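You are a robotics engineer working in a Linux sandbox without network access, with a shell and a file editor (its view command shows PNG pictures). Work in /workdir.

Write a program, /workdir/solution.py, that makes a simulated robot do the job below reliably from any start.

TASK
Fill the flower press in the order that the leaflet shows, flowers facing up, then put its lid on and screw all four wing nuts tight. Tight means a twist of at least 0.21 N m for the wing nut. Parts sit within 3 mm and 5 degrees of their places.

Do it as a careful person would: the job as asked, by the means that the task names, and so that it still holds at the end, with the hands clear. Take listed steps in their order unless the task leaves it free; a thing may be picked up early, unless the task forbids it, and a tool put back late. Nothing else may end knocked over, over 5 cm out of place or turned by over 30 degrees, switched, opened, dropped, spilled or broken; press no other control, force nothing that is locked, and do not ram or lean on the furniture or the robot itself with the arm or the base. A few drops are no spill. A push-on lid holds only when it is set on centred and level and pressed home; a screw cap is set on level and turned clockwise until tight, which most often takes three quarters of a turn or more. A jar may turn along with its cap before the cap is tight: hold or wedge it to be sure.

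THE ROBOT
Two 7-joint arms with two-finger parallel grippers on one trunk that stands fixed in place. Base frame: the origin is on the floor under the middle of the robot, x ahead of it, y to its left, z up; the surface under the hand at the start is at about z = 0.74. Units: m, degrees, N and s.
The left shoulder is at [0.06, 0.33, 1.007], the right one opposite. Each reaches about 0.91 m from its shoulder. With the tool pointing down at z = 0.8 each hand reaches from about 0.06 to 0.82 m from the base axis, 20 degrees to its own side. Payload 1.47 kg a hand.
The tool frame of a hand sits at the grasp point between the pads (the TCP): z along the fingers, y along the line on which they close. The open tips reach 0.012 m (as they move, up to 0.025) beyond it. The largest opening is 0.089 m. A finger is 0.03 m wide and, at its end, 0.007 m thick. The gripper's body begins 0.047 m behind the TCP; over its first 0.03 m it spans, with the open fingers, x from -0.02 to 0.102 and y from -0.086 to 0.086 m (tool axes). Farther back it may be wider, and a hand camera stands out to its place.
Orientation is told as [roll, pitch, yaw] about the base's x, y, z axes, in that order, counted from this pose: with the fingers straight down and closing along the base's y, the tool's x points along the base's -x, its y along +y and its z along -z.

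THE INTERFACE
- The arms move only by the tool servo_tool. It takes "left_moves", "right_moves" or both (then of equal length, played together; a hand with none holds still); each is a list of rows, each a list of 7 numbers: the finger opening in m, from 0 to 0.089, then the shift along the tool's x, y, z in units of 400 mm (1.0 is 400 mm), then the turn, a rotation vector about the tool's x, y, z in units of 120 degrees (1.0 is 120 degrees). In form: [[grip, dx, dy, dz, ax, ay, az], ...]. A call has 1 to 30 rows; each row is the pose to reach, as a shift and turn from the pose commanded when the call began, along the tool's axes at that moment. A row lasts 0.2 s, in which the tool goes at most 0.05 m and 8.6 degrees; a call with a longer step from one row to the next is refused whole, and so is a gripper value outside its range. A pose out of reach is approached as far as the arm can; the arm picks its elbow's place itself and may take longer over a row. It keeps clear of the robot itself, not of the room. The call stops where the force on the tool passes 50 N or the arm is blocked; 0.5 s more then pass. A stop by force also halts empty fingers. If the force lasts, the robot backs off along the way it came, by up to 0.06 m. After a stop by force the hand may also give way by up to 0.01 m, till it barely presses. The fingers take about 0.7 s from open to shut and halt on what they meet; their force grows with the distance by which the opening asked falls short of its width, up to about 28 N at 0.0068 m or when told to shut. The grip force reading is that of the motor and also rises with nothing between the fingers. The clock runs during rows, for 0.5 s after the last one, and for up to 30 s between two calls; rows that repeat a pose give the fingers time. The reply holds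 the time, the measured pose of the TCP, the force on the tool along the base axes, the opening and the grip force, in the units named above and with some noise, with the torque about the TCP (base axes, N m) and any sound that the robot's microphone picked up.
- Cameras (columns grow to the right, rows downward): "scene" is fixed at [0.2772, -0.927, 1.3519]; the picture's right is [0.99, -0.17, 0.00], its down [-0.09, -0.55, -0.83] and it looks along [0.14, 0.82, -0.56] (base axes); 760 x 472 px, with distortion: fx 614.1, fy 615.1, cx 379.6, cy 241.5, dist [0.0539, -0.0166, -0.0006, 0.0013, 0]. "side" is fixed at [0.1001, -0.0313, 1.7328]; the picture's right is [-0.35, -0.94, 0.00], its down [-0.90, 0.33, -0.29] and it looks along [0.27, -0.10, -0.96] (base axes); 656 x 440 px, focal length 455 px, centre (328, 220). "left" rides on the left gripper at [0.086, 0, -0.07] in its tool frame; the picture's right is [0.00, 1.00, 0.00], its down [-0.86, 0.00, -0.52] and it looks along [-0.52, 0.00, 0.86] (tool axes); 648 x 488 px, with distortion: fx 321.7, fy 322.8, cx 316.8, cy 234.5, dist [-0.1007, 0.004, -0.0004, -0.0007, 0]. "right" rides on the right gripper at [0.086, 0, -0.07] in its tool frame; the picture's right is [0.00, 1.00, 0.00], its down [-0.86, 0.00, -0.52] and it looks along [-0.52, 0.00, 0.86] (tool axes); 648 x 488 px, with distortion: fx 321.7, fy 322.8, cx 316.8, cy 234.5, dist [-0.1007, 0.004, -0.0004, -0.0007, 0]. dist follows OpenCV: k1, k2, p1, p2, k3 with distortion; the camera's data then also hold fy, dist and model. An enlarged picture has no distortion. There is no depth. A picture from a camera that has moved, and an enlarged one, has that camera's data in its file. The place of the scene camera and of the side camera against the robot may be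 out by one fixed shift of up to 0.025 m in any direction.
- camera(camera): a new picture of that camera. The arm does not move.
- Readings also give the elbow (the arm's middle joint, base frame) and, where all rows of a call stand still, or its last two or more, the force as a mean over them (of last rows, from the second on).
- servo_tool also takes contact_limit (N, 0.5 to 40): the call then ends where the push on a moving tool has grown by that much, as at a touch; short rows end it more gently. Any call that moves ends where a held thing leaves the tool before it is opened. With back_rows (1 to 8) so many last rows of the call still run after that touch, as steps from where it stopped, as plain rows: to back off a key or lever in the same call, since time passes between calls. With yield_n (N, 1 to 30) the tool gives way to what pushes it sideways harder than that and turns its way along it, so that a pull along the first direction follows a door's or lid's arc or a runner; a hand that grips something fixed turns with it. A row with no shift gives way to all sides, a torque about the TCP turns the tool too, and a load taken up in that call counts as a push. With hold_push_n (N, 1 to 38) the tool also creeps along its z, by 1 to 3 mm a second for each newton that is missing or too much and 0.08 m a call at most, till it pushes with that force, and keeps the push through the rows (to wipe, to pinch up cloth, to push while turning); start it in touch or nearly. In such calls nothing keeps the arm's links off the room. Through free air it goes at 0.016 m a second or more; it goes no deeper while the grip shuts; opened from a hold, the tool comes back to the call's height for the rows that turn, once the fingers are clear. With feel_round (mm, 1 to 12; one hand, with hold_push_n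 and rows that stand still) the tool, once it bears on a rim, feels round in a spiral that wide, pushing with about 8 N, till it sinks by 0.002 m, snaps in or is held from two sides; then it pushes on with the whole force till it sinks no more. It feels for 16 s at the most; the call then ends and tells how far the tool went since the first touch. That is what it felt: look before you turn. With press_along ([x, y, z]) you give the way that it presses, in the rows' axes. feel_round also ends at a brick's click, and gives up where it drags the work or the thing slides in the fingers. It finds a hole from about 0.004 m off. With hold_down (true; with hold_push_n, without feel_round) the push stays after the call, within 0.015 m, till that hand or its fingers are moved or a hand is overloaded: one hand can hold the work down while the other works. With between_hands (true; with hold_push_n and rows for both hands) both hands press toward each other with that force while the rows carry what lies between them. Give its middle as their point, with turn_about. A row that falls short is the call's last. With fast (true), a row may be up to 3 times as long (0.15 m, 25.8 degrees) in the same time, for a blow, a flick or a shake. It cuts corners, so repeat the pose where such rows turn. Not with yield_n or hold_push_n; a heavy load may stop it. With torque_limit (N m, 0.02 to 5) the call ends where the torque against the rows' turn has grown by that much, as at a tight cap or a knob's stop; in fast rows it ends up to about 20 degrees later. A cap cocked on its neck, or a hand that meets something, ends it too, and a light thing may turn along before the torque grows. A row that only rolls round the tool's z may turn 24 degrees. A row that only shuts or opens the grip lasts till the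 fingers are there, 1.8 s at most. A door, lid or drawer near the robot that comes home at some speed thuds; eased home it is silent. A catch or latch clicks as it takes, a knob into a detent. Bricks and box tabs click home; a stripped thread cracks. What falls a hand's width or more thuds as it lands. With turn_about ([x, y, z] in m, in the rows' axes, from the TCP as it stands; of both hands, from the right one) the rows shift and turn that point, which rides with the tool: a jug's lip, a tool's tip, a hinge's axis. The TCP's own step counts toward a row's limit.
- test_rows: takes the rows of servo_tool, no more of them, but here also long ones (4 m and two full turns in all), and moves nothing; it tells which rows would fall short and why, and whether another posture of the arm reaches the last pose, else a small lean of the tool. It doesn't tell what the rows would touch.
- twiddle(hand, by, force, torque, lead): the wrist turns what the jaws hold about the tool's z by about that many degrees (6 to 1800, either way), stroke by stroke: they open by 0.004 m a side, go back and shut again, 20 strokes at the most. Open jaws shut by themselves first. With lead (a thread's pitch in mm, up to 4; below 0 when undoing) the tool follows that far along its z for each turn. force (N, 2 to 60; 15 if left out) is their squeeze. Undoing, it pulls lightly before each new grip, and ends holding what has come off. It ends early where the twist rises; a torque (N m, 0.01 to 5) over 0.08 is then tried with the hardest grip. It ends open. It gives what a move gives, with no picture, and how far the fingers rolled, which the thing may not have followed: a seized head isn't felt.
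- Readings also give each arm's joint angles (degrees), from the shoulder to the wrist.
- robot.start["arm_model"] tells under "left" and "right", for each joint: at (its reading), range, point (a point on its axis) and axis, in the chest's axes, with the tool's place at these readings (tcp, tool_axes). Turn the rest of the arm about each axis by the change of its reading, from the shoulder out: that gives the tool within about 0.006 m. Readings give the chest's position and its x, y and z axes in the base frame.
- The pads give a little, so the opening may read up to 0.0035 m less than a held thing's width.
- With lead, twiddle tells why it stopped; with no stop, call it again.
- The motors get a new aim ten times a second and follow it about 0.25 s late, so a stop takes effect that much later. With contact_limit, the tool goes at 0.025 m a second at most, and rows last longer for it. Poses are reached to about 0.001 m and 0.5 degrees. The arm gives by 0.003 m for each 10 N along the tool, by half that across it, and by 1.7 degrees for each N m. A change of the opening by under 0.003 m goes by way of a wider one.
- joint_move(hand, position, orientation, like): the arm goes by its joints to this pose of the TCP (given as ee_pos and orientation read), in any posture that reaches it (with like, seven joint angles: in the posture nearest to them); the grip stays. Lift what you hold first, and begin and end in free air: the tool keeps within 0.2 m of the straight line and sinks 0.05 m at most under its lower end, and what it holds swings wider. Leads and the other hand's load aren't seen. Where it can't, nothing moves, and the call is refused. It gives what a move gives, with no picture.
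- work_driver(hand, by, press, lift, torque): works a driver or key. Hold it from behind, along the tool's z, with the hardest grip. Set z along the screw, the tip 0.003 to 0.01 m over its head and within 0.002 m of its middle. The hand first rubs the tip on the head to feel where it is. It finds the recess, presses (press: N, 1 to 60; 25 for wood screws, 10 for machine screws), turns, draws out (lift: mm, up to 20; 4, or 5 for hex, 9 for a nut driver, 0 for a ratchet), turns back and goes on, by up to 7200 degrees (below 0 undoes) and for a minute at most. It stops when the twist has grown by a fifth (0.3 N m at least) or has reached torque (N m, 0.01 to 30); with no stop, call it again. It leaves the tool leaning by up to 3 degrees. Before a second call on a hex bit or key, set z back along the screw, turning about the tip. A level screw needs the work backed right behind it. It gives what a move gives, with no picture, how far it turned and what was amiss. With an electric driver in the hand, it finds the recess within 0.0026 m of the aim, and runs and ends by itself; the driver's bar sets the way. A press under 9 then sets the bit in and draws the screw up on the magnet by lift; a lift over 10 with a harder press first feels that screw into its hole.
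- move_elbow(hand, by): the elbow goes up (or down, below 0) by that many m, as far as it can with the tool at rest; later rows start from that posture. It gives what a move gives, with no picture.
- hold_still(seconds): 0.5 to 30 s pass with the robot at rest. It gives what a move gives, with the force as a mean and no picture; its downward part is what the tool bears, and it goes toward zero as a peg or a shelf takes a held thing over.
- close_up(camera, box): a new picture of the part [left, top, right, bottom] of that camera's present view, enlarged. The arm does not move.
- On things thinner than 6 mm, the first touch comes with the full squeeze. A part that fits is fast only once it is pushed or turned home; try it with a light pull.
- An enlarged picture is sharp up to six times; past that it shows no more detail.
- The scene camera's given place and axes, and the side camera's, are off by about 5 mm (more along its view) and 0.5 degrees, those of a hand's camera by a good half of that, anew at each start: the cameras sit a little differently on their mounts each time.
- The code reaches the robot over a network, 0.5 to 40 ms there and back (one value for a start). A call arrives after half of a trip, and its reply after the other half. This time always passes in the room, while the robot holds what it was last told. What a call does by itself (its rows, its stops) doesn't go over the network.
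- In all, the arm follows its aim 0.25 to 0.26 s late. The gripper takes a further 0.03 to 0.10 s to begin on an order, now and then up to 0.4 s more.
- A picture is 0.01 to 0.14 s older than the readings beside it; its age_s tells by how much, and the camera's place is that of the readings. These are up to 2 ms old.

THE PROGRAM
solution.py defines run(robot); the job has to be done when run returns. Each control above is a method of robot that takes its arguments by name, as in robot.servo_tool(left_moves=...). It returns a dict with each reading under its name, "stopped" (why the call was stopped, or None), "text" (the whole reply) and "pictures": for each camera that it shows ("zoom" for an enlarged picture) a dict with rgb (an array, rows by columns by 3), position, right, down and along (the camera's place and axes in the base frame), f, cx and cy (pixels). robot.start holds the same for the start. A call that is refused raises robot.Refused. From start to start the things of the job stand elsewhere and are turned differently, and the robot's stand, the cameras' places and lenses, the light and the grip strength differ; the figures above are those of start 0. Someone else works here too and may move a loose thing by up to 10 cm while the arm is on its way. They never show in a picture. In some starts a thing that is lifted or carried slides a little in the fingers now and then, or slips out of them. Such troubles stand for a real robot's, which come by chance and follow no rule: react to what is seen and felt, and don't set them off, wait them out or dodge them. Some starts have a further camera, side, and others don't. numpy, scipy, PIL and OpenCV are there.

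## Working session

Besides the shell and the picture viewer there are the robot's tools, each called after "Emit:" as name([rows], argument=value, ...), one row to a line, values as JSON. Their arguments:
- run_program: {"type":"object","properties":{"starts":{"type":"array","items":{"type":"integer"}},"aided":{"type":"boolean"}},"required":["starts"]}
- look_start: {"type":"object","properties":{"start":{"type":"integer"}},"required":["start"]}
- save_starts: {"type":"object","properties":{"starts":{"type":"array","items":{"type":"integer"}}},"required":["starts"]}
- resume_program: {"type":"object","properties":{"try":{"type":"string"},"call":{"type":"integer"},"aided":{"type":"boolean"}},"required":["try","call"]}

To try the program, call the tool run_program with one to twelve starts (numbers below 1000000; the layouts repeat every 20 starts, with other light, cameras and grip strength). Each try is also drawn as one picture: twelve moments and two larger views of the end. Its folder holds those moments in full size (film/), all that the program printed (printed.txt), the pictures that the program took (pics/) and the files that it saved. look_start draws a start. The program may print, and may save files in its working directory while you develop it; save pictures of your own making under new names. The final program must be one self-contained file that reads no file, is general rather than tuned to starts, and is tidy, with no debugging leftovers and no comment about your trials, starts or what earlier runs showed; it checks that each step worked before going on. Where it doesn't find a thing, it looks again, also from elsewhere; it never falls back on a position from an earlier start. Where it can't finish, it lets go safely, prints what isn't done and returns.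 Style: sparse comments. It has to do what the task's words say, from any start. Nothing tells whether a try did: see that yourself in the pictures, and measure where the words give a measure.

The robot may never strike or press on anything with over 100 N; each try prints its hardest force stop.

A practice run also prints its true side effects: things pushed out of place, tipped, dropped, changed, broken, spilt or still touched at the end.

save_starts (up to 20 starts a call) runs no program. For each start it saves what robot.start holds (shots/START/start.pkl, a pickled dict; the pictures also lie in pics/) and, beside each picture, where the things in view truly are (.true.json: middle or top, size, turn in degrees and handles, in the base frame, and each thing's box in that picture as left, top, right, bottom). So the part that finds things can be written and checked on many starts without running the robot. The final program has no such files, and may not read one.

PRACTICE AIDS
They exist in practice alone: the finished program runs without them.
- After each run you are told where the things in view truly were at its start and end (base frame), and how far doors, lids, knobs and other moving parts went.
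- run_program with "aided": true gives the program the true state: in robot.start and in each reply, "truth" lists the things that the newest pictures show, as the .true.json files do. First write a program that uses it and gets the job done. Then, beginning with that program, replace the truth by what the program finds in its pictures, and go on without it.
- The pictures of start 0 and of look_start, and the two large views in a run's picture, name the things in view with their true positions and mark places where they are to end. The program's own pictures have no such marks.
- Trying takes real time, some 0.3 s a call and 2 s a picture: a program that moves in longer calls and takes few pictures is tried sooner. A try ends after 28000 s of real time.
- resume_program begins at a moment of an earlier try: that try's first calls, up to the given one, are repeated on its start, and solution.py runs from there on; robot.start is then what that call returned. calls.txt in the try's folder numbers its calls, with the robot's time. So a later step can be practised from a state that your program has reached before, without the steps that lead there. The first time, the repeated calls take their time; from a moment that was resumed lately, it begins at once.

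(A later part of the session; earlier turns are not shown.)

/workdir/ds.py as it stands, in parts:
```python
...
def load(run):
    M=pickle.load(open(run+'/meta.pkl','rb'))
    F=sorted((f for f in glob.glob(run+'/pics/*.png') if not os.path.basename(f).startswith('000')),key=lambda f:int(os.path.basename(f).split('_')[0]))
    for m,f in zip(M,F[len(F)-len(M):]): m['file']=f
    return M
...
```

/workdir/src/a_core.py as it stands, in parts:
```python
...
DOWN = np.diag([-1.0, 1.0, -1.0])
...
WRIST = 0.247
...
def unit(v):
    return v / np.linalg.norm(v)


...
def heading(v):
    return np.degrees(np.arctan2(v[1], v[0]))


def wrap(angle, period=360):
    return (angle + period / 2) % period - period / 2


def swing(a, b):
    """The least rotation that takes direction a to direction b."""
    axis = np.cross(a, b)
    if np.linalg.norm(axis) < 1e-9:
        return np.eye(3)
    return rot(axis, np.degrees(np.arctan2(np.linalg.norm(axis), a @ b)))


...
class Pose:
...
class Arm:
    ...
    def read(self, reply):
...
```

```bash
cd /workdir && cat th1.py; echo ------; cat dev/fill.py; echo ------; cat dev/drop2.py; echo -----; cat build.sh; echo ----; cat mockall.sh
```

```text
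import sys,pickle,collections; sys.path.insert(0,'/workdir'); sys.path.insert(0,'/workdir/dev')
from kin import Kin
from mock import Mock
exec(open('src/a_core.py').read()+open('src/b_vision.py').read()+open('src/c_job.py').read())
M=Mock(1); K={n:Kin(M.start,n) for n in('left','right')}
Q={}; ST={}
def play(s,steps,**k):
    for p,o in steps:
        q,ok=K[s.name].ik(p.p,p.R,Q[s.name],it=25); Q[s.name]=q; d=np.degrees(q)
        ST['q7']=max(ST['q7'],abs(d[6])); ST['q6']=min(ST['q6'],d[5]); ST['q5']=max(ST['q5'],abs(d[4])); ST['rows']+=1
        if not ok: raise Trouble('ik %s %s'%(s.name,np.round(d).astype(int)))
        s.aim=s.pose=p; s.opening=o
    upd(s); return True
def upd(s): s.joints=j=np.degrees(Q[s.name]); s.last_joint=j[6]; s.wound=abs(j[0])>90 or abs(j[4])>135 or j[5]<0
def by_joints(s,goal,posture):
    best=[]
    for q7 in(-120,0,120):
        q0=np.radians([*posture[:6],q7]); q,ok=K[s.name].ik(goal.p,goal.R,q0,rest=q0)
        if ok: best.append(q)
    if not best: return False
    Q[s.name]=min(best,key=lambda q:np.linalg.norm(q-np.radians(posture))); s.aim=s.pose=goal; upd(s); return True
Arm.play=play; Arm.by_joints=by_joints; Arm.check_grip=lambda *a:None
def see(s,arm,held):
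    f=arm.pose@held; w=s.other(arm); w.travel(w.viewpoint(f.p,f.p+(-0.05,-0.14*arm.side,0.25),60),0.93); return held
Job.see_in_hand=see; Job.lay_sheet=lambda *a:True
_ho=Job.hand_over
def ho(s,*a): ST['n']+=1; return _ho(s,*a)
Job.hand_over=ho
rng=np.random.default_rng(int(sys.argv[1])); R=collections.Counter()
job=Job(M); a=job.left; print(a.pose_at(a.joints).p,a.pose.p,turn_of(a.pose_at(a.joints).R.T@a.pose.R))
for it in range(int(sys.argv[2])):
    job=Job(M); ST.update(q7=0,q6=99,q5=0,n=0,rows=0)
    b=Pose((rng.choice([.43,.48,.53,.58,.63]),rng.choice([-.235,-.185,-.135,-.085,-.035]),.757))
    if b.p[0]>.6 and b.p[1]<-.2: continue
    for a in job.arms: Q[a.name]=np.radians(a.joints); a.base=b; a.by_joints(Pose(a.shoulder+vec(.34,.18*a.side,.06),down(150*a.side)),(-28,0,0,110,0,70,-58))
    job.driver=job.right; job.thickness=.002; job.stack=.003; job.standing=job.holders=[vec(*p,0) for p in[(-.12,.325),(-.045,.325),(-.0405,-.315),(-.1155,-.19)]]
    turn=rng.integers(8)*45; along=0 if turn%90 else rng.choice([0,.02,-.02,.035,-.035]); slant=rng.choice([0,0,15,-15,30,-30]); roll=rng.choice([1,-1]); arm=job.arms[rng.integers(2)]
    local=Pose(R=rot(Z,turn+1e-9)).slid((SHEET_HALF+FLAT)/2**.5 if turn%90 else SHEET_HALF,along)
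    held=scoop(local,rng.choice([.012,.005]),slant+1e-9,1e-9,roll,0).inverse(); card=rng.random()<.4
    try: job.put_in(arm,held,TURNS+[OVER@t for t in TURNS] if card else TURNS[:1]); r='ok'
    except Trouble as e: r=str(e)
    R[r[:8],ST['n']]+=1
    if r!='ok' or ST['q6']<5 or ST['q7']>168 or ST['n']>3: print(b.p[:2],arm.name,turn,along,slant,roll,card,{k:int(v) for k,v in ST.items()},r)
print(sorted(R.items()))
------
_att = Arm.attempt
def attempt(s, *goals, **k):
    r = _att(s, *goals, **k)
    if SP[0].tag in ('hand_over', 'let_go', 'scoop_sheet', 'put_in'): log('       att', s.name, r, fmt(goals[-1]), 'err', np.round((s.pose.p - goals[-1].p) * 1000, 1), SP[0].q(s.name), 'wrist', np.round(s.pose @ (-WRIST * Z), 3), 'elbow', SP[0].last[s.name + '_elbow'], 'w %.1f' % (1000 * s.width))
    return r
Arm.attempt = attempt
def MAIN(robot): Job(robot).fill()
------
# own practice drops: open the fingers somewhere on the way, then let the real recovery work
PLAN = []
_carry0, _grip0 = Job.carry_sheet, Job.sheet_grip
def carry_sheet(job, arm, held):
    f = PLAN.pop() if PLAN else None
    if f is None or f > 1: return _carry0(job, arm, held)
    rec = []; arm.play = lambda steps, **k: rec.extend(steps) or True
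    _carry0(job, arm, held); del arm.play
    n = int(round(f * len(rec)))
    if n: arm.play(rec[:n])
    log('DROP f %.2f' % f, fmt(arm.aim @ held))
    arm.grip(0.03); arm.move(arm.aim @ Pose((0, 0, -0.04)), step=0.04); arm.grip(0)
    raise Trouble('own drop')
def sheet_grip(job, arm, sheet):
    if PLAN and PLAN[-1] > 1: log('OFFSET GRIP'); return sheet @ edge_grip(arm.side, 14, 0.036) if arm.reaches(sheet @ edge_grip(arm.side, 14, 0.036) + 0.06 * Z) else _grip0(job, arm, sheet)
    return _grip0(job, arm, sheet)
Job.carry_sheet, Job.sheet_grip = carry_sheet, sheet_grip
_scoop0 = Job.scoop_sheet
def scoop_sheet(job, top, turns):
    c = job.base @ top.p
    log('   LOOSE rel', np.round(top.p * 1000), 'yaw %.0f tilt %.0f' % (top.yaw, tilt(top)), '| truth', tline(lambda t: np.linalg.norm(t['centre'] - c) < .02, job.base.p))
    return _scoop0(job, top, turns)
Job.scoop_sheet = scoop_sheet
def MAIN(robot):
    job = Job(robot); rng = np.random.default_rng(int(abs(sum(robot.start['left_ee_pos']) * 1e4)))
    job.find_press()
    for arm in job.driver, job.other(job.driver): job.gauge(arm)
    order = ['card', 'pansy', 'card', 'fern', 'card', 'marigold']
    job.take_stock(order)
    n = rng.choice([0, 0, 1, 1, 2, 3]); log('N', n)
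    for k in range(n + 2):
        if k >= n: PLAN[:] = [rng.choice([0, 2, rng.uniform(0, .3), rng.uniform(0, 1), rng.uniform(0, 1), rng.uniform(0, 1)])]
        job.add_sheet(order[k], order[k:].count(order[k]))
-----
#!/bin/bash
cd /workdir
if [ "$1" = final ]; then cat src/a_core.py src/b_vision.py src/c_job.py > solution.py
else cat src/a_core.py src/b_vision.py src/c_job.py dev/hooks.py dev/opts.py ${1:+dev/$1.py} dev/spy.py > solution.py; fi
python3 -m pyflakes solution.py 2>/dev/null | head; python3 -c "import ast;ast.parse(open('solution.py').read())"
----
for k in ${@:-$(seq 0 19)}; do python3 mock.py $k > /tmp/o.txt 2>&1; echo "== $k $(cat /tmp/o.txt | tail -2 | cut -c1-200) puts $(grep -c ' put_nut (' /tmp/mock/log.txt) trouble $(grep -c TROUBLE /tmp/mock/log.txt) $(tail -1 /tmp/mock/log.txt)"; cp /tmp/mock/log.txt /tmp/mock/log$k.txt; done
```

```bash
cd /workdir; cat dev/hooks.py | head -70; cat dev/kin.py; ls runs | tail -30; ls runs/037*; python3 - <<'E'
import pickle,numpy as np
s=pickle.load(open('shots/0/start.pkl','rb'))
for n in('left','right'):
    m=s['arm_model'][n]
    for k,v in m.items(): print(n,k,v)
E
```

```text
# ---- dev hooks
import pickle, time
np.set_printoptions(precision=4, suppress=True, linewidth=220)
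LOG = open('log.txt', 'w')
def log(*a): print(*a, file=LOG, flush=True)
class Spy:
    def __init__(s, robot):
        s.r = robot; s.start = robot.start; s.Refused = robot.Refused; s.n = 0; s.tag = ''; s.meta = []; s.last = robot.start
        s.truth = robot.start.get('truth', [])
    def __getattr__(s, name):
        f = getattr(s.r, name)
        def call(**kw):
            try: r = f(**kw)
            except s.Refused as e:
                log('REFUSED', name, str(e)[:200]); raise
            s.n += 1; s.last = {**s.last, **r}
            ex = [l for l in r['text'].split('\n') if not l.startswith(('time', 'left_', 'right_', 'chest', 'left joints', 'right joints', 'stopped')) and 'times;' not in l and l]
            if name in ('close_up', 'camera'): ex = []
            if r.get('stopped') or ex: log('  #%d t%.0f' % (s.n, s.last['time']), (r.get('stopped') or '')[:60], str(ex)[:250] if ex else '')
            if r.get('pictures'):
                s.truth = r.get('truth', [])
                for k, p in r['pictures'].items():
                    s.meta.append(dict(n=s.n, tag=s.tag, key=k, cam=kw.get('camera'), pic={a: b for a, b in p.items() if a != 'rgb'}, reply={a: b for a, b in s.last.items() if a not in ('pictures', 'text', 'arm_model')}, fresh='time' in r))
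                pickle.dump(s.meta, open('meta.pkl', 'wb'))
            return r
        return call
    def q(s, n): return np.round(s.last[n + '_joint angles']).astype(int)
def things(truth, word): return [t for t in truth if word in t['name']]
import numpy as np
from scipy.spatial.transform import Rotation as Rot
def rodr(a,t):
    K=np.array([[0,-a[2],a[1]],[a[2],0,-a[0]],[-a[1],a[0],0]])
    return np.eye(3)+np.sin(t)*K+(1-np.cos(t))*K@K
class Kin:
    def __init__(s,start,name):
        m=start['arm_model'][name]; C=np.array(start['chest axes']).T; c=np.array(start['chest position'])
        s.q0=np.radians(m['at']); s.lim=np.radians(m['range'])
        s.P=np.array(m['point'])@C.T+c; s.A=np.array(m['axis'])@C.T; s.A/=np.linalg.norm(s.A,axis=1)[:,None]
        s.t=C@np.array(m['tcp'])+c; s.T=Rot.from_matrix(C@np.array(m['tool_axes']).T).as_matrix()
    def fk(s,q):
        R=np.eye(3); t=np.zeros(3); P=np.zeros((7,3)); A=np.zeros((7,3))
        for i in range(7):
            P[i]=R@s.P[i]+t; A[i]=R@s.A[i]
            M=rodr(s.A[i],q[i]-s.q0[i]); t=t+R@(s.P[i]-M@s.P[i]); R=R@M
        return R@s.t+t,R@s.T,P,A
    def ik(s,p,R,q,it=60,rest=None):
        q=q.copy()
        for k in range(it):
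            t,T,P,A=s.fk(q)
            e=np.r_[p-t,0.3*Rot.from_matrix(R@T.T).as_rotvec()]
            if np.linalg.norm(e)<3e-4 and (rest is None or k>15): return q,True
            J=np.vstack([np.cross(A,t-P).T,0.3*A.T])
            Ji=J.T@np.linalg.inv(J@J.T+1e-4*np.eye(6))
            d=Ji@e
            sat=((q<=s.lim[:,0]+0.031)&(d<0))|((q>=s.lim[:,1]-0.031)&(d>0))
            if sat.any(): J=J*~sat; Ji=J.T@np.linalg.inv(J@J.T+1e-4*np.eye(6)); d=Ji@e
            if rest is not None and k<it-10: d+=(np.eye(7)-Ji@J)@(rest-q)*0.2*np.array([1,1,1,1,1,1,0])
            d*=min(1,0.4/np.abs(d).max())
            q=np.clip(q+d,s.lim[:,0]+0.03,s.lim[:,1]-0.03)
        return q,np.linalg.norm(e)<1e-3
034_start120
034_start121
034_start123
034_start127
034_start134
035_start220
035_start222
035_start224
035_start225
035_start226
035_start229
035_start230
035_start231
035_start241
035_start243
035_start247
035_start248
036_start252
036_start253
036_start254
036_start255
036_start256
036_start257
036_start258
036_start259
036_start260
036_start261
036_start262
036_start263
037_start261
calls.txt
film
film.png
log.txt
meta.pkl
pics
printed.txt
solution.py
left at [37.81, -20.35, -14.93, 119.08, -5.21, 80.66, -155.36]
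left range [[-175.0, 175.0], [-116.0, 118.0], [-175.0, 175.0], [-3.0, 181.0], [-175.0, 175.0], [-95.0, 178.0], [-175.0, 175.0]]
left point [[0.06, 0.33, 0.0], [0.06, 0.33, 0.0], [-0.0205, 0.3925, 0.2747], [0.0254, 0.374, 0.2924], [0.3469, 0.2344, 0.313], [0.3469, 0.2344, 0.313], [0.416, 0.2027, 0.216]]
left axis [[0.0, 0.0, -1.0], [0.613, 0.7901, 0.0], [0.2747, -0.2131, -0.9376], [0.4014, 0.9115, -0.0896], [-0.8971, 0.411, 0.1622], [0.4166, 0.9091, 0.0], [-0.0001, 0.0, 1.0]]
left slides [False, False, False, False, False, False, False]
left tcp [0.4161, 0.2027, 0.0662]
left tool_axes [[-1.0, -0.0003, -0.0001], [-0.0003, 1.0, 0.0], [0.0001, 0.0, -1.0]]
right at [78.31, -34.22, -44.0, 118.16, -23.04, 88.07, -139.49]
right range [[-175.0, 175.0], [-116.0, 118.0], [-175.0, 175.0], [-3.0, 181.0], [-175.0, 175.0], [-95.0, 178.0], [-175.0, 175.0]]
right point [[0.06, -0.33, 0.0], [0.06, -0.33, 0.0], [0.0266, -0.4914, 0.2423], [0.0687, -0.4682, 0.2635], [0.3504, -0.2672, 0.3233], [0.3504, -0.2672, 0.3233], [0.4082, -0.2179, 0.2263]]
right axis [[0.0, 0.0, 1.0], [-0.9793, 0.2026, 0.0], [-0.1139, -0.5507, 0.8269], [-0.588, 0.7082, 0.3907], [0.7598, 0.6493, -0.0335], [-0.6497, 0.7602, -0.0005], [0.0005, -0.0002, -1.0]]
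right slides [False, False, False, False, False, False, False]
right tcp [0.4083, -0.2179, 0.0765]
right tool_axes [[-1.0, -0.0002, -0.0005], [-0.0002, 1.0, -0.0002], [0.0005, -0.0002, -1.0]]
```

```bash
cd /workdir && grep -n " att " runs/037*/log.txt | cut -c1-260 | head -60; head -c 600 runs/036_start261/calls.txt
```

```text
28:       att left True P(670.1,255.0,880.4|105.2,-31.3,15.3) err [-0.   0.2 -0.3] [-28  55  22  74  48  85 -62] wrist [0.692 0.487 0.962] elbow [0.3036, 0.4385, 1.1352] w 14.6
29:       att left True P(670.1,255.1,930.4|105.2,-31.3,15.2) err [0.2 0.8 0.1] [-29  50  23  74  49  87 -59] wrist [0.692 0.488 1.013] elbow [0.2954, 0.4349, 1.1554] w 14.6
32:       att left True P(399.9,510.1,1067.1|-161.0,80.6,-0.0) err [ 0.3 -1.8  1.9] [-55 -20  22 119   8  80 -88] wrist [0.4   0.508 1.316] elbow [0.0434, 0.2722, 1.2974] w 88.9
34:       att right True P(610.8,86.4,824.5|50.7,126.4,56.5) err [-0.8  1.5  2.5] [ 71  52 -46 112 -25 -33 -51] wrist [ 0.437 -0.017  0.968] elbow [0.1764, -0.1018, 1.1591] w 24.4
35:       att right True P(610.8,86.4,797.5|50.7,126.4,56.5) err [-0.4 -0.4 -0.4] [ 71  58 -45 110 -22 -36 -51] wrist [ 0.437 -0.019  0.939] elbow [0.185, -0.0886, 1.1334] w 24.4
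36:       att right True P(610.8,86.4,794.5|50.7,126.4,56.5) err [-0.2 -0.5 -0. ] [ 71  58 -45 110 -21 -36 -51] wrist [ 0.437 -0.019  0.936] elbow [0.1825, -0.0915, 1.1309] w 24.4
38:       att right True P(617.1,103.2,792.8|50.7,126.4,56.5) err [ 0.2  0.1 -0.8] [ 70  59 -44 106 -20 -32 -51] wrist [0.442 0.001 0.933] elbow [0.1834, -0.0872, 1.121] w 24.4
39:       att right True P(624.1,127.2,857.4|50.7,125.8,56.8) err [ 1.4 -1.2 -4.3] [ 68  50 -41 104 -27 -24 -51] wrist [0.451 0.024 0.995] elbow [0.1813, -0.1091, 1.1671] w 2.9
40:       att right True P(625.3,126.1,1020.0|50.7,126.1,56.4) err [0.  1.4 1.2] [ 51  24 -17 102 -38   0 -60] wrist [0.451 0.025 1.163] elbow [0.1779, -0.2087, 1.2523] w 2.9
44:       att right True P(413.9,-69.5,1050.0|47.6,95.5,95.5) err [-0.2  1.9  0.9] [120  33 -92 168  -8 -82 -56] wrist [ 0.216 -0.215  1.051] elbow [0.0295, -0.168, 1.2565] w 2.9
46:       att right True P(413.9,-69.5,970.0|47.6,95.5,95.5) err [ 0.6 -0.2 -0.7] [108  83 -77 165  10 -95 -10] wrist [ 0.217 -0.219  0.97 ] elbow [0.0206, -0.0358, 1.0342] w 2.9
48:       att right True P(416.3,-69.8,970.0|48.6,94.6,94.6) err [-0.2  0.  -1. ] [109  82 -76 166  10 -92 -11] wrist [ 0.215 -0.214  0.97 ] elbow [0.0111, -0.0336, 1.0346] w 2.9
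49:       att left True P(351.9,54.2,967.8|82.5,42.8,42.3) err [0.7 0.1 0.1] [108  43 -54 172  22 -95 129] wrist [0.152 0.198 0.968] elbow [0.0312, 0.1038, 1.1996] w 26.3
50:       att left True P(384.5,31.0,967.7|82.5,42.8,42.3) err [-0.3 -0.3 -0.5] [105  44 -55 165  19 -90 128] wrist [0.183 0.175 0.968] elbow [0.0449, 0.101, 1.1928] w 26.3
51:       att right True P(367.5,-104.7,969.7|48.7,94.5,94.7) err [-0.7  0.   1.3] [119 104 -77 178  14 -94  14] wrist [ 0.166 -0.249  0.97 ] elbow [-0.0284, -0.0602, 0.924] w 26.1
53:       att right False P(399.9,-509.9,1067.1|-82.3,-160.1,0.0) err [-33.3 402.8 -86.1] [118 118 -85 178   8 -95  27] wrist [ 0.166 -0.251  0.983] elbow [-0.0164, -0.0777, 0.8688] w 26.1
55:       att right False P(366.6,-107.1,1020.0|48.6,95.0,94.3) err [ -0.8   1.6 -30. ] [118 117 -89 178   4 -95  27] wrist [ 0.164 -0.248  0.992] elbow [-0.0177, -0.0734, 0.872] w 26.1
58:       att left True P(399.9,510.1,1067.1|160.0,82.5,0.0) err [-0.2 -1.2 -1.6] [  28   36  -91   89 -144  -92  172] wrist [0.401 0.51  1.312] elbow [0.2402, 0.2973, 1.2398] w 2.9
60:       att left True P(399.9,510.1,1067.1|173.9,-46.6,0.0) err [-1.2  0.3 -1.5] [  22   22  -69   87 -159  -85  102] wrist [0.399 0.51  1.313] elbow [0.1954, 0.3291, 1.2713] w 2.9
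63:       att left False P(635.2,-16.5,870.3|114.3,-9.0,-14.1) err [-67.4 143.6 122.3] [   0   65   13   29 -143  -95  173] wrist [0.617 0.308 1.153] elbow [0.3492, 0.3184, 1.0861] w 2.9
64:       att left True P(399.9,510.1,1067.1|-178.6,22.5,0.0) err [ 2.7 -3.5 -0.6] [ -15   12  -16   86 -176  -82  135] wrist [0.402 0.508 1.313] elbow [0.1635, 0.373, 1.2832] w 2.9
66:       att left True P(399.9,510.1,1067.1|173.9,-46.6,0.0) err [-1.7  0.9 -0.9] [ -15   12  -16   86 -176  -82  119] wrist [0.398 0.512 1.313] elbow [0.1639, 0.3745, 1.2845] w 2.9
69:       att left False P(635.2,-16.5,870.3|114.3,-9.0,-14.1) err [-67.7 142.9 122.7] [   1   66   12   27 -142  -96  173] wrist [0.617 0.307 1.154] elbow [0.3472, 0.3151, 1.0815] w 2.9
73:       att left False P(567.5,126.4,693.0|129.9,-16.8,-8.4) err [ -0.6  -1.2 177.6] [  -3   65   11   51 -141  -80  156] wrist [0.617 0.306 1.031] elbow [0.3498, 0.3341, 1.0838] w 2.9
74:       att left True P(572.0,143.5,886.9|129.8,-16.8,-8.4) err [-0.1 -1.2 -0.7] [  -3   66   10   47 -141  -84  157] wrist [0.622 0.323 1.047] elbow [0.3471, 0.3353, 1.0795] w 18.2
75:       att left True P(571.9,143.3,936.8|129.8,-16.8,-8.4) err [-0.1 -0.4 -1.7] [  -2   63    8   42 -140  -89  162] wrist [0.622 0.323 1.096] elbow [0.3451, 0.3328, 1.0927] w 18.2
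88:       att right True P(498.4,100.0,893.1|-126.7,127.6,-0.4) err [ 0.1 -0.4  0.3] [ 21  35  31  86 -20  64 146] wrist [0.497 0.1   1.14 ] elbow [0.2438, -0.2272, 1.2215] w 88.7
89:       att right True P(498.5,99.9,943.1|-126.6,127.5,-0.4) err [0.2 0.7 0.2] [ 20  33  33  80 -19  72 146] wrist [0.497 0.101 1.19 ] elbow [0.2334, -0.2355, 1.2251] w 88.7
102:       att right True P(496.5,102.9,893.5|-126.9,127.6,-0.1) err [-0.2 -1.2  0. ] [ 20  36  32  85 -20  65 147] wrist [0.496 0.102 1.14 ] elbow [0.2457, -0.2308, 1.2224] w 88.7
103:       att right True P(496.4,102.6,943.5|-126.9,127.6,-0.1) err [1.2 0.4 0.9] [ 20  34  35  80 -20  72 146] wrist [0.497 0.103 1.191] elbow [0.2382, -0.2324, 1.2255] w 88.7
122:       att left True P(709.5,291.8,901.8|180.0,0.1,0.3) err [-0.3 -0.6  0.6] [-144  -52  124   70   42   78  -17] wrist [0.708 0.292 1.149] elbow [0.2882, 0.219, 1.1627] w 88.5
123:       att left True P(709.5,291.6,952.0|179.9,0.1,0.4) err [-0.1 -2.2  0.2] [-147  -50  125   63   39   84  -14] wrist [0.708 0.29  1.199] elbow [0.284, 0.2363, 1.1723] w 88.5
127:       att left True P(399.9,510.1,1067.1|-166.4,68.6,0.0) err [ 1.   1.2 -1.4] [-43 -19  13 119   4  79 -77] wrist [0.399 0.511 1.313] elbow [0.0331, 0.2916, 1.3016] w 88.5
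129:       att left False P(659.2,338.0,805.4|132.5,-29.5,-3.8) err [ 5.4  1.3 11.8] [-18  55   7  65  30  85 -47] wrist [0.713 0.497 1.001] elbow [0.3184, 0.4098, 1.1358] w 24.7
130:       att left False P(399.9,510.1,1067.1|-175.8,38.8,-0.0) err [ -4.3   8.4 -19.4] [-28 -17  -2 121   1  78 -56] wrist [0.397 0.53  1.294] elbow [0.027, 0.3149, 1.3011] w 24.7
132:       att left True P(659.2,338.0,805.4|132.5,-29.5,-3.8) err [4.4 0.3 9.9] [-18  54   6  66  30  84 -47] wrist [0.711 0.494 1.001] elbow [0.3165, 0.4063, 1.1345] w 24.7
134:       att left False P(659.2,338.0,778.4|132.5,-29.5,-3.8) err [ 7.8  0.5 38.3] [-17  54   6  66  29  83 -46] wrist [0.713 0.489 1.007] elbow [0.3187, 0.3999, 1.1381] w 24.7
138:       att left True P(671.7,353.6,836.2|137.6,-29.8,-4.1) err [-2.7  0.6 -3.8] [-19  55   6  62  29  87 -46] wrist [0.716 0.509 1.019] elbow [0.3165, 0.4098, 1.1311] w 39.7
139:       att left True P(669.3,354.2,920.0|136.7,-29.6,-4.1) err [ 0.   1.1 -1. ] [-19  50   7  56  29  96 -41] wrist [0.716 0.51  1.106] elbow [0.3087, 0.4093, 1.1528] w 39.7
150:       att left True P(670.6,289.6,894.7|-179.9,0.2,0.1) err [-0.4 -0.1  0.5] [-136  -46  122   84   40   72  -19] wrist [0.67  0.289 1.142] elbow [0.2559, 0.2012, 1.1892] w 88.9
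151:       att left True P(670.5,289.6,944.8|-179.9,0.2,0.1) err [-0.6 -0.8  0.5] [-137  -43  121   80   37   78  -17] wrist [0.67  0.288 1.192] elbow [0.2502, 0.2113, 1.2041] w 88.9
155:       att left True P(399.9,510.1,1067.1|-166.6,68.0,0.0) err [-1.5 -1.7  2.8] [-42 -19  12 119   4  80 -76] wrist [0.398 0.508 1.317] elbow [0.0308, 0.2905, 1.2986] w 88.9
157:       att left True P(676.4,334.8,807.4|133.5,-10.9,4.0) err [ 1.7  2.  11.1] [-19  48   6  78  39  72 -42] wrist [0.681 0.507 0.998] elbow [0.3014, 0.4056, 1.1657] w 24.0
159:       att left False P(676.4,334.8,780.4|133.5,-10.9,4.0) err [ 4.5  0.6 39.9] [-18  48   6  77  39  72 -41] wrist [0.684 0.503 1.002] elbow [0.304, 0.4021, 1.163] w 24.0
163:       att left True P(681.2,352.3,838.9|137.3,-10.9,3.2) err [-1.1  1.5 -3.3] [-20  48   6  75  39  76 -41] wrist [0.683 0.524 1.014] elbow [0.3014, 0.4131, 1.1625] w 38.8
164:       att left True P(680.2,353.6,920.0|136.5,-10.8,3.4) err [-0.7  1.1 -1.3] [-21  42   6  72  38  83 -35] wrist [0.682 0.525 1.098] elbow [0.2794, 0.4086, 1.1866] w 38.8
167:       att left True P(399.9,510.1,1067.1|-166.7,67.9,-0.0) err [-0.6 -0.3 -2. ] [-52 -20  20 119   7  80 -79] wrist [0.399 0.51  1.312] elbow [0.0424, 0.2769, 1.2987] w 88.8
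169:       att left True P(676.5,334.9,807.2|13.3,162.3,-69.0) err [ 0.8 -0.7  0.2] [-16  50   1  77  45  75 135] wrist [0.679 0.512 0.979] elbow [0.3115, 0.3995, 1.1561] w 23.6
171:       att left False P(676.5,334.9,780.2|13.3,162.3,-69.0) err [ 1.  -0.1 15.2] [-16  51   1  77  45  74 134] wrist [0.68  0.512 0.968] elbow [0.3125, 0.3985, 1.1499] w 23.6
1 2.2 s servo_tool
2 5.1 s joint_move
3 6.2 s hold_still
4 6.2 s camera
5 8.7 s servo_tool
6 12.3 s joint_move
7 13.3 s hold_still
8 13.4 s camera
9 18.1 s servo_tool
10 18.1 s camera
11 21.1 s servo_tool
12 21.2 s close_up
13 24.7 s servo_tool
14 24.7 s close_up
15 27.7 s servo_tool
16 27.7 s close_up
17 30.4 s servo_tool
18 30.5 s close_up
19 33.9 s servo_tool
20 36.9 s servo_tool
21 38.0 s servo_tool
22 42.9 s servo_tool
23 45.1 s joint_move
24 50.0 s servo_tool
25 50.0 s close_up
26 53.6 s servo_tool
27 53.6 s close_up
28 56.7 s servo_tool
29 56.8 s close_up
30 59.5 s servo_tool
31 59.5 s 
```

```bash
cd /workdir && cat > th3.py <<'E'
import sys,pickle,glob,re
exec(open('src/a_core.py').read())
rows=[]
for f in glob.glob('runs/03[3457]*/meta.pkl'):
    try: M=pickle.load(open(f,'rb'))
    except Exception as e: continue
    for m in M:
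        r=m['reply']
        for n,s in(('left',1),('right',-1)):
            R=Rotation.from_euler('xyz',r[n+'_orientation'],degrees=True).as_matrix()@DOWN
            rows.append((s,Pose(r[n+'_ee_pos'],R),np.array(r[n+'_joint angles']),np.array(r['chest position'])+(.06,.33*s,0)))
print(len(rows))
def est(s,pose,sh,k=0.0,c=0.0):
    w=pose@(-WRIST*Z)-sh
    old=heading((swing(pose.R[:,2],-Z)@pose.R@DOWN)[:,0])-heading(w)-180*s
    d=np.linalg.norm(w); a=np.degrees(np.arccos(np.clip((d*d+.351**2-.298**2)/(2*d*.351),-1,1)))
    out=unit(w*(1,1,0))
    fore=unit(w-k*Z)
    ax=np.cross(fore,pose.R[:,2]); new=heading(pose.R.T@ax)
    return wrap(old),wrap(new+90)
for k in(0,.1,.15,.2,.25,.3):
  E=[]
  for s,p,q,sh in rows:
    if q[5]<5: continue
    o,n=est(s,p,sh,k); t=np.degrees(np.arccos(-p.R[2,2].clip(-1,1)))
    E.append((t,wrap(o*s-q[6]),wrap(n*s-q[6]),wrap(-n*s-q[6])))
  E=np.array(E)
  for lo,hi in((0,5),(5,30),(30,60),(60,120)):
    e=E[(E[:,0]>=lo)&(E[:,0]<hi)]
    print(k,lo,hi,len(e),'old',np.percentile(e[:,1],[1,50,99]).round(),'new',np.percentile(e[:,2],[1,50,99]).round(),np.percentile(e[:,3],[1,50,99]).round())
E
python3 th3.py
```

```text
4064
0 0 5 1957 old [-3. -0.  2.] new [-3. -0.  1.] [-46. 115. 116.]
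0 5 30 1402 old [-26.   4.  23.] new [-30.   6.  24.] [-174.   29.  176.]
0 30 60 504 old [-18.  12. 116.] new [-33.  26. 107.] [-179.  -75.  178.]
0 60 120 183 old [-9. 33. 69.] new [12. 36. 54.] [17. 37. 63.]
0.1 0 5 1957 old [-3. -0.  2.] new [-3. -0.  2.] [-47. 115. 116.]
0.1 5 30 1402 old [-26.   4.  23.] new [-26.   5.  23.] [-175.   29.  175.]
0.1 30 60 504 old [-18.  12. 116.] new [-26.  20.  97.] [-174.  -69.  176.]
0.1 60 120 183 old [-9. 33. 69.] new [ 4. 26. 41.] [26. 46. 76.]
0.15 0 5 1957 old [-3. -0.  2.] new [-3. -0.  2.] [-47. 115. 116.]
0.15 5 30 1402 old [-26.   4.  23.] new [-25.   4.  22.] [-173.   30.  176.]
0.15 30 60 504 old [-18.  12. 116.] new [-23.  17.  90.] [-170.  -66.  178.]
0.15 60 120 183 old [-9. 33. 69.] new [ 0. 22. 36.] [30. 50. 82.]
0.2 0 5 1957 old [-3. -0.  2.] new [-3. -0.  2.] [-47. 115. 116.]
0.2 5 30 1402 old [-26.   4.  23.] new [-24.   3.  21.] [-174.   30.  176.]
0.2 30 60 504 old [-18.  12. 116.] new [-21.  13.  82.] [-173.  -63.  176.]
0.2 60 120 183 old [-9. 33. 69.] new [-3. 18. 30.] [34. 54. 87.]
0.25 0 5 1957 old [-3. -0.  2.] new [-3. -0.  2.] [-47. 115. 116.]
0.25 5 30 1402 old [-26.   4.  23.] new [-25.   2.  23.] [-176.   30.  173.]
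0.25 30 60 504 old [-18.  12. 116.] new [-18.  10.  70.] [-172.  -60.  175.]
0.25 60 120 183 old [-9. 33. 69.] new [-6. 14. 25.] [38. 59. 91.]
0.3 0 5 1957 old [-3. -0.  2.] new [-3. -0.  2.] [-47. 115. 116.]
0.3 5 30 1402 old [-26.   4.  23.] new [-27.   2.  23.] [-176.   31.  173.]
0.3 30 60 504 old [-18.  12. 116.] new [-16.   6.  55.] [-175.  -58.  170.]
0.3 60 120 183 old [-9. 33. 69.] new [-9. 11. 20.] [42. 62. 96.]
```

```bash
cd /workdir && grep -v " att " runs/037*/log.txt | cut -c1-230 | sed -n 15,110p; cat dev/spy.py dev/opts.py
```

```text
     fly right t90 [-26 -18  -1 119  -1  79 -57] err 1.0
  #54 t108 find_lid () -> P(20.1,168.0,0.5|0.3,-0.1,-0.0)
     fly left t117 [-27 -18  -1 119   0  79 -58] err 0.5
  #59 t121 see_sheets (right (card pansy card fern card marigold) 3) -> (P(665.5,-259.2,808.4|-0.3,-90.0,-0.3) P(514.2,-274.2,808.4|0.1,-90.0,0.1) P(589.1,-400.3,808.4|-0.5,-90.0,-0.5))
     fly right t127 [-25 -18  -3 119  -1  79 -57] err 0.8
  #63 t131 see_sheets (left (card pansy card fern card marigold) 3) -> (P(586.2,240.7,807.4|0.6,-90.0,0.6) P(510.8,241.2,807.4|0.7,-90.0,0.7) P(661.6,240.6,807.4|0.5,-90.0,0.5))
 #63 t131 take_stock ((card pansy card fern card marigold)) -> None
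   #65 t132 see_sheets (left (card) 3) -> (P(586.0,240.8,807.4|0.7,-90.0,0.7) P(510.5,241.2,807.4|0.7,-90.0,0.7) P(661.3,240.7,807.4|0.4,-90.0,0.4))
     fly left t134 [ -44   48   34   76   53   92 -116] err 0.8
   #70 t143 pluck_sheet (left P(661.3,240.7,807.4|0.4,-90.0,0.4)) -> P(6.8,-0.0,70.7|-89.8,6.3,6.3)
  #71 t147 stopped in row 10 (left hand): the held thing left the tool; 
TROUBLE in carry_sheet the left arm did not get through: stopped in row 10 (left hand): the held thing left the tool; the commanded pose is now the measured one q [-27  54  23  76  49  82 -63] [-25 -18  -3 119  -1  79 -57]
TROUBLE in place_sheet the left arm did not get through: stopped in row 10 (left hand): the held thing left the tool; the commanded pose is now the measured one q [-27  54  23  76  49  82 -63] [-25 -18  -3 119  -1  79 -57]
  #74 t150 let_go () -> None
   #80 t159 see_sheets (left (card) 3) -> (P(584.3,241.4,807.4|-1.5,-90.0,-1.5) P(510.7,242.1,807.4|0.1,-90.0,0.1))
     fly left t181 [-27 -19  -1 119  -1  79 -58] err 0.6
     settle 1 [-0.2 -0.5 -0. ] [ 71  58 -45 110 -21 -36 -51] F [-1.1 -0.6 -0.1]
    #102 t203 scoop_sheet (P(13.6,250.5,15.5|-13.3,-2.3,69.8) T8) -> (right P(33.7,0.0,70.7|-80.9,-46.7,-46.7))
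   #102 t203 retrieve_sheet (T8) -> (right P(33.7,0.0,70.7|-80.9,-46.7,-46.7))
REFUSED joint_move it found no way there; nothing moved
     fly right t205 [120  33 -92 168  -8 -82 -56] err 2.1
     #106 t211 see_in_hand (right P(33.7,0.0,70.7|-80.9,-46.7,-46.7)) -> P(37.1,0.0,68.1|-81.7,-44.7,-44.7)
  #113 t226  ['right hand out of reach, approached as far as the arm can: row 2 (row 2: joint 2, 6 at its end (1 is at the shoulder); short by 0.027 m and 4.0 degrees)']
  #115 t229  ['right hand out of reach, approached as far as the arm can: row 1 (row 1: joint 2, 6 at its end (1 is at the shoulder); short by 0.029 m and 0.0 degrees)']
     fly right t237 [-26 -19  -1 119   0  79 -58] err 0.8
    #117 t237 hand_over (right P(33.7,0.0,70.7|-80.9,-46.7,-46.7)) -> P(12.2,0.0,70.7|-89.5,11.1,11.1)
REFUSED joint_move it found no way there; nothing moved
     fly left t245 [  22   22  -69   87 -159  -85  102] err 1.9
  #120 t248  ['left hand out of reach, approached as far as the arm can: row 10 (row 10: joint 6, 7 at its end (1 is at the shoulder); short by 0.022 m and 3.0 degrees)']
REFUSED joint_move it found no way there; nothing moved
     fly left t257 [ -15   12  -16   86 -176  -82  119] err 2.1
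  #125 t260  ['left hand out of reach, approached as far as the arm can: row 10 (row 10: joint 6, 7 at its end (1 is at the shoulder); short by 0.023 m and 3.0 degrees)']
TROUBLE in put_in the left arm did not get through: out of reach q [   1   66   12   27 -142  -96  173] [-26 -19  -1 119   0  79 -58]
TROUBLE in place_sheet the left arm did not get through: out of reach q [   1   66   12   27 -142  -96  173] [-26 -19  -1 119   0  79 -58]
  #127 t268 stopped in row 27 (left hand): the force on the tool changed 
  #130 t271 let_go () -> None
     fly left t280 [-24 -19  -3 119  -1  79 -57] err 0.7
   #138 t288 see_sheets (left (card) 3) -> (P(510.5,241.3,807.4|0.9,-90.0,0.9) P(589.1,256.3,807.4|-0.1,-90.0,-0.1))
     fly left t312 [-25 -18  -2 119  -1  79 -57] err 0.7
  #153 t323 stopped in row 17 (right hand): the force on the tool change 
     press z 772.7 -> 768.4 xy [0.4988 0.0999] F [-0.4  0.3  0.8] [0.2 0.6 1.8] M [ 0.01 -0.1   0.03]
       #156 t333 rub (right P(577.4,100.3,784.1|119.6,-134.5,-0.0) P(496.0,100.6,775.6|127.1,-127.5,-0.0) 0.089) -> None
      #156 t333 drag (P(-53.6,185.0,2.5|0.7,-7.3,-6.4) P(-135.0,185.0,-6.0|0.0,0.0,0.0)) -> None
     #156 t333 draw_to_edge (P(-53.6,185.0,2.5|0.7,-7.3,-6.4)) -> None
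TROUBLE in scoop_sheet a loose sheet has no edge that a finger gets under q [-25 -18  -2 119  -1  79 -57] [ 21  37  31  88 -21  61 147]
TROUBLE in retrieve_sheet a loose sheet has no edge that a finger gets under q [-25 -18  -2 119  -1  79 -57] [ 21  37  31  88 -21  61 147]
TROUBLE in place_sheet a loose sheet has no edge that a finger gets under q [-25 -18  -2 119  -1  79 -57] [ 21  37  31  88 -21  61 147]
  #159 t336 let_go () -> None
     fly right t346 [-25 -18  -2 119  -1  79 -57] err 1.5
   #168 t354 see_sheets (left (card) 3) -> (P(588.9,256.0,807.4|0.4,-90.0,0.4) P(511.7,235.8,807.4|-0.9,-90.0,-0.9))
     fly left t378 [-27 -18  -1 119   0  79 -57] err 0.6
  #182 t387 stopped in row 17 (right hand): the force on the tool change 
     press z 772.8 -> 768.9 xy [0.4969 0.1027] F [0.  0.1 1.2] [0.1 0.1 2.1] M [-0.01 -0.1  -0.01]
       #185 t396 rub (right P(555.8,102.4,782.4|124.8,-129.7,-0.0) P(496.0,102.6,775.6|127.1,-127.5,-0.0) 0.089) -> None
      #185 t396 drag (P(-75.3,187.1,0.8|-4.1,-4.8,87.9) P(-135.0,187.1,-6.0|0.0,0.0,90.0)) -> None
     #185 t396 draw_to_edge (P(-75.3,187.1,0.8|-4.1,-4.8,87.9)) -> None
TROUBLE in scoop_sheet a loose sheet has no edge that a finger gets under q [-27 -18  -1 119   0  79 -57] [ 20  37  32  87 -22  62 148]
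TROUBLE in retrieve_sheet a loose sheet has no edge that a finger gets under q [-27 -18  -1 119   0  79 -57] [ 20  37  32  87 -22  62 148]
TROUBLE in place_sheet a loose sheet has no edge that a finger gets under q [-27 -18  -1 119   0  79 -57] [ 20  37  32  87 -22  62 148]
  #188 t400 let_go () -> None
     fly right t406 [-25 -18  -3 119  -1  79 -57] err 1.1
   #196 t414 see_sheets (left (card) 3) -> (P(588.9,255.6,807.4|0.4,-90.0,0.4) P(511.4,244.4,807.4|0.9,-90.0,0.9))
      #206 t430 drag (P(-85.2,188.1,-0.4|0.4,-5.3,-0.7) P(0.0,375.0,-6.0|0.0,0.0,0.0)) -> None
     #206 t430 draw_to_edge (P(-85.2,188.1,-0.4|0.4,-5.3,-0.7)) -> None
TROUBLE in scoop_sheet a loose sheet has no edge that a finger gets under q [-22  -4  66 127 -31  48   1] [-25 -18  -3 119  -1  79 -57]
TROUBLE in retrieve_sheet a loose sheet has no edge that a finger gets under q [-22  -4  66 127 -31  48   1] [-25 -18  -3 119  -1  79 -57]
TROUBLE in place_sheet a loose sheet has no edge that a finger gets under q [-22  -4  66 127 -31  48   1] [-25 -18  -3 119  -1  79 -57]
  #206 t430 let_go () -> None
   #212 t440 see_sheets (left (card) 3) -> (P(509.9,240.3,807.4|1.7,-90.0,1.7) P(589.0,256.2,807.4|-0.1,-90.0,-0.1))
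  #224 t467 stopped in row 17 (left hand): the force on the tool changed 
     press z 769.5 -> 778.5 xy [0.7085 0.2839] F [-0.2 -0.6  0.5] [-6.1 -8.1  5.2] M [ 0.54 -0.17  0.26]
       #228 t478 rub (left P(544.5,103.3,780.1|180.0,-1.1,0.0) P(709.3,290.5,774.6|180.0,0.1,0.0) 0.089) -> None
      #228 t478 drag (P(-85.1,188.0,-0.5|0.4,-5.3,-0.7) P(80.0,375.0,-6.0|0.0,0.0,-0.0)) -> None
     #228 t478 draw_to_edge (P(-85.1,188.0,-0.5|0.4,-5.3,-0.7)) -> None
TROUBLE in scoop_sheet a loose sheet has no edge that a finger gets under q [-144  -53  126   72   43   75  -17] [-25 -18  -3 119  -1  79 -57]
TROUBLE in retrieve_sheet a loose sheet has no edge that a finger gets under q [-144  -53  126   72   43   75  -17] [-25 -18  -3 119  -1  79 -57]
TROUBLE in place_sheet a loose sheet has no edge that a finger gets under q [-144  -53  126   72   43   75  -17] [-25 -18  -3 119  -1  79 -57]
  #231 t482 let_go () -> None
     fly left t488 [-27 -18  -1 119   0  79 -58] err 1.1
   #240 t496 see_sheets (left (card) 3) -> ()
     fly left t518 [-27 -18  -1 119   0  80 -58] err 0.8
     fly left t529 [-26 -18  -1 119   0  79 -57] err 1.3
  #260 t535 stopped in row 3 (left hand): the force on the tool changed  
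TROUBLE in scoop_sheet the left arm did not get through: stopped in row 3 (left hand): the force on the tool changed by as much as was asked; the commanded pose now lies on the row's line, as far along as the tool got q [-17  54  
TROUBLE in retrieve_sheet the left arm did not get through: stopped in row 3 (left hand): the force on the tool changed by as much as was asked; the commanded pose now lies on the row's line, as far along as the tool got q [-17  5
TROUBLE in place_sheet the left arm did not get through: stopped in row 3 (left hand): the force on the tool changed by as much as was asked; the commanded pose now lies on the row's line, as far along as the tool got q [-17  54  
  #264 t542 let_go () -> None
   #271 t553 see_sheets (left (card) 3) -> ()
  #283 t578 stopped in row 17 (left hand): the force on the tool changed 
     press z 770.7 -> 770.5 xy [0.6705 0.2897] F [-0.4  0.7  0.6] [-0.7 -1.4  2.8] M [-0.12 -0.07 -0.04]
       #285 t585 rub (left P(668.9,256.3,781.2|179.6,-11.8,0.0) P(668.9,290.4,774.6|180.0,0.1,0.0) 0.089) -> None
      #285 t585 drag (P(39.6,340.9,0.6|-0.0,-6.2,-7.6) P(39.6,375.0,-6.0|0.0,0.0,0.0)) -> None
     #285 t585 draw_to_edge (P(39.6,340.9,0.6|-0.0,-6.2,-7.6)) -> None
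TROUBLE in scoop_sheet a loose sheet has no edge that a finger gets under q [-136  -48  123   86   41   69  -20] [-25 -18  -3 119  -1  79 -57]
TROUBLE in retrieve_sheet a loose sheet has no edge that a finger gets under q [-136  -48  123   86   41   69  -20] [-25 -18  -3 119  -1  79 -57]
TROUBLE in place_sheet a loose sheet has no edge that a finger gets under q [-136  -48  123   86   41   69  -20] [-25 -18  -3 119  -1  79 -57]

# ---- dev spy: wraps Job methods for logging
import traceback, functools
_run = run
SP = [None]
def fmt(v):
    if isinstance(v, Pose): return 'P(%.1f,%.1f,%.1f|%s)' % (*v.p * 1000, ','.join('%.1f' % a for a in turn_of(v.R)))
    if isinstance(v, Arm): return v.name
    if isinstance(v, View): return 'view'
    if isinstance(v, list) and len(v) > 3 and isinstance(v[0], Pose): return 'T%d' % len(v)
    if isinstance(v, (tuple, list)): return '(' + ' '.join(map(fmt, v)) + ')'
    if isinstance(v, (float, np.floating)): return '%.4g' % v
    return str(v)
def tline(word, origin=None):
    S = SP[0]
    o = np.zeros(3) if origin is None else origin
    return ' | '.join('%s %d,%d,%d y%d t%d' % (t['name'].split()[0][:4] if 'blot' in t['name'] else t['name'].split()[-1][:4], *np.round((vec(*t['centre']) - o) * 1000), t['yaw'], t['tilt']) for t in S.truth if word(t))
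def stack():
    S = SP[0]; b = things(S.truth, 'base')
    if b:
        c = vec(*b[0]['centre']); c[2] = 0.757
        log('   TRUTH', b[0]['centre'], b[0]['yaw'], tline(lambda t: np.hypot(*(vec(*t['centre']) - c)[:2]) < 0.09 and 'board' not in t['name'] and 'base' not in t['name'], c))
DEPTH = [0]
def wrapm(cls, name, after=None, tag=True):
    f = getattr(cls, name) if cls else globals()[name]
    @functools.wraps(f)
    def g(*a, **k):
        S = SP[0]; old = S.tag
        if cls and tag: S.tag = name
        DEPTH[0] += 1
        try: r = f(*a, **k)
        except Exception as e:
            if not isinstance(e, Trouble): log('EXC', traceback.format_exc()[-600:])
            log('TROUBLE in', name, e, 'q', S.q('left'), S.q('right')); raise
        finally: S.tag = old; DEPTH[0] -= 1
        log(' ' * DEPTH[0] + '#%d t%.0f' % (S.n, S.last['time']), name, fmt(a[1:] if cls else ()), '->', fmt(r))
        if after: after(*a)
        return r
    setattr(cls, name, g) if cls else globals().__setitem__(name, g)
for n in [n for n in vars(Job) if not n.startswith('_') and callable(getattr(Job, n)) and n not in QUIET]:
    wrapm(Job, n, (lambda *a: stack()) if n in ('see_top', 'see_bolts', 'lid_is_on') else (lambda *a: log('   TRUTH', tline(lambda t: 'nut' in t['name']))) if n == 'see_nut' else (lambda s, *a: log('   spots', np.round(np.array(s.spots)[:, :2] * 1000).astype(int).tolist() if s.spots else [])) if n == 'survey' else None)
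def peek(name):
    f = getattr(Job, name)
    def g(s, *a, **k):
        S = SP[0]
        if AIDED[0]:
            old = S.tag; S.tag = 'peek_' + name; arm = a[0] if isinstance(a[0], Arm) else s.driver
            S.camera(camera=arm.name); S.tag = old
            held = [v for v in a if isinstance(v, Pose)]
            if held:
                e = arm.pose @ held[0]; lid = 'lid' in name; p = e @ (vec(0, 0, 0.0035) if lid else NUT_MIDDLE)
                log('   HELD', name, 'yaw %.0f tilt %.0f:' % (e.yaw, tilt(e)), tline(lambda t: ('lid' if lid else 'nut') in t['name'] and np.linalg.norm(t['centre'] - p) < 0.05, p))
            else: stack()
        return f(s, *a, **k)
    setattr(Job, name, g)
AIDED = [False]
for n in PEEK: peek(n)
_press = Arm.press
def press(s, force, *a, **k):
    z = s.pose.p[2]; f = s.force; _press(s, force, *a, **k); log('     press z %.1f -> %.1f' % (1000 * z, 1000 * s.pose.p[2]), 'xy', s.pose.p[:2], 'F', f, s.force, 'M', s.moment)
Arm.press = press
_stroke = Job.stroke
def stroke(s, *a, **k):
    t0 = s.turned[a[0]]; r = _stroke(s, *a, **k); A = s.driver; log('        stroke %.0f' % (s.turned[a[0]] - t0), np.round(A.pose.p * 1000, 1), 'F', A.force, 'Mz', A.moment[2], 'q7', A.last_joint, 'w %.1f' % (A.width * 1000)); return r
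Job.stroke = stroke
for n in LOUD: wrapm(None, n)
_fly, _settle = Arm.fly, Arm.settle
def fly(s, goal, posture):
    _fly(s, goal, posture); log('     fly', s.name, 't%.0f' % SP[0].last['time'], SP[0].q(s.name), 'err %.1f' % (1000 * np.linalg.norm(s.pose.p - goal.p)))
def settle(s, goal, *a, **k):
    n = SP[0].n; _settle(s, goal, *a, **k); log('     settle', SP[0].n - n, np.round((s.pose.p - goal.p) * 1000, 1), SP[0].q(s.name), 'F', s.force)
Arm.fly, Arm.settle = fly, settle
def run(robot):
    t0 = time.time(); S = SP[0] = Spy(robot); AIDED[0] = 'truth' in robot.start
    try: (MAIN or _run)(S)
    except Exception: log(traceback.format_exc()); print('EXC', traceback.format_exc()[-300:])
    log('END t%.0f real %.0f calls %d' % (S.last['time'], time.time() - t0, S.n))
QUIET = ('other', 'do', 'nearest', 'use', 'find_plates', 'scoops', 'layable', 'clears', 'untried', 'map_out', 'meeting', 'fits', 'free_spots', 'driver_grips', 'moving_grips', 'place_for', 'retry', 'tilted_place', 'bolt', 'nut_grip', 'hover', 'stroke', 'lower_edge', 'lid_plan', 'visit', 'leave', 'upright', 'base', 'sheet_grip')
LOUD = ('calibrate', 'fit_nut', 'follow_slide')
MAIN = None
PEEK = ('start_nut', 'put_nut')
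```

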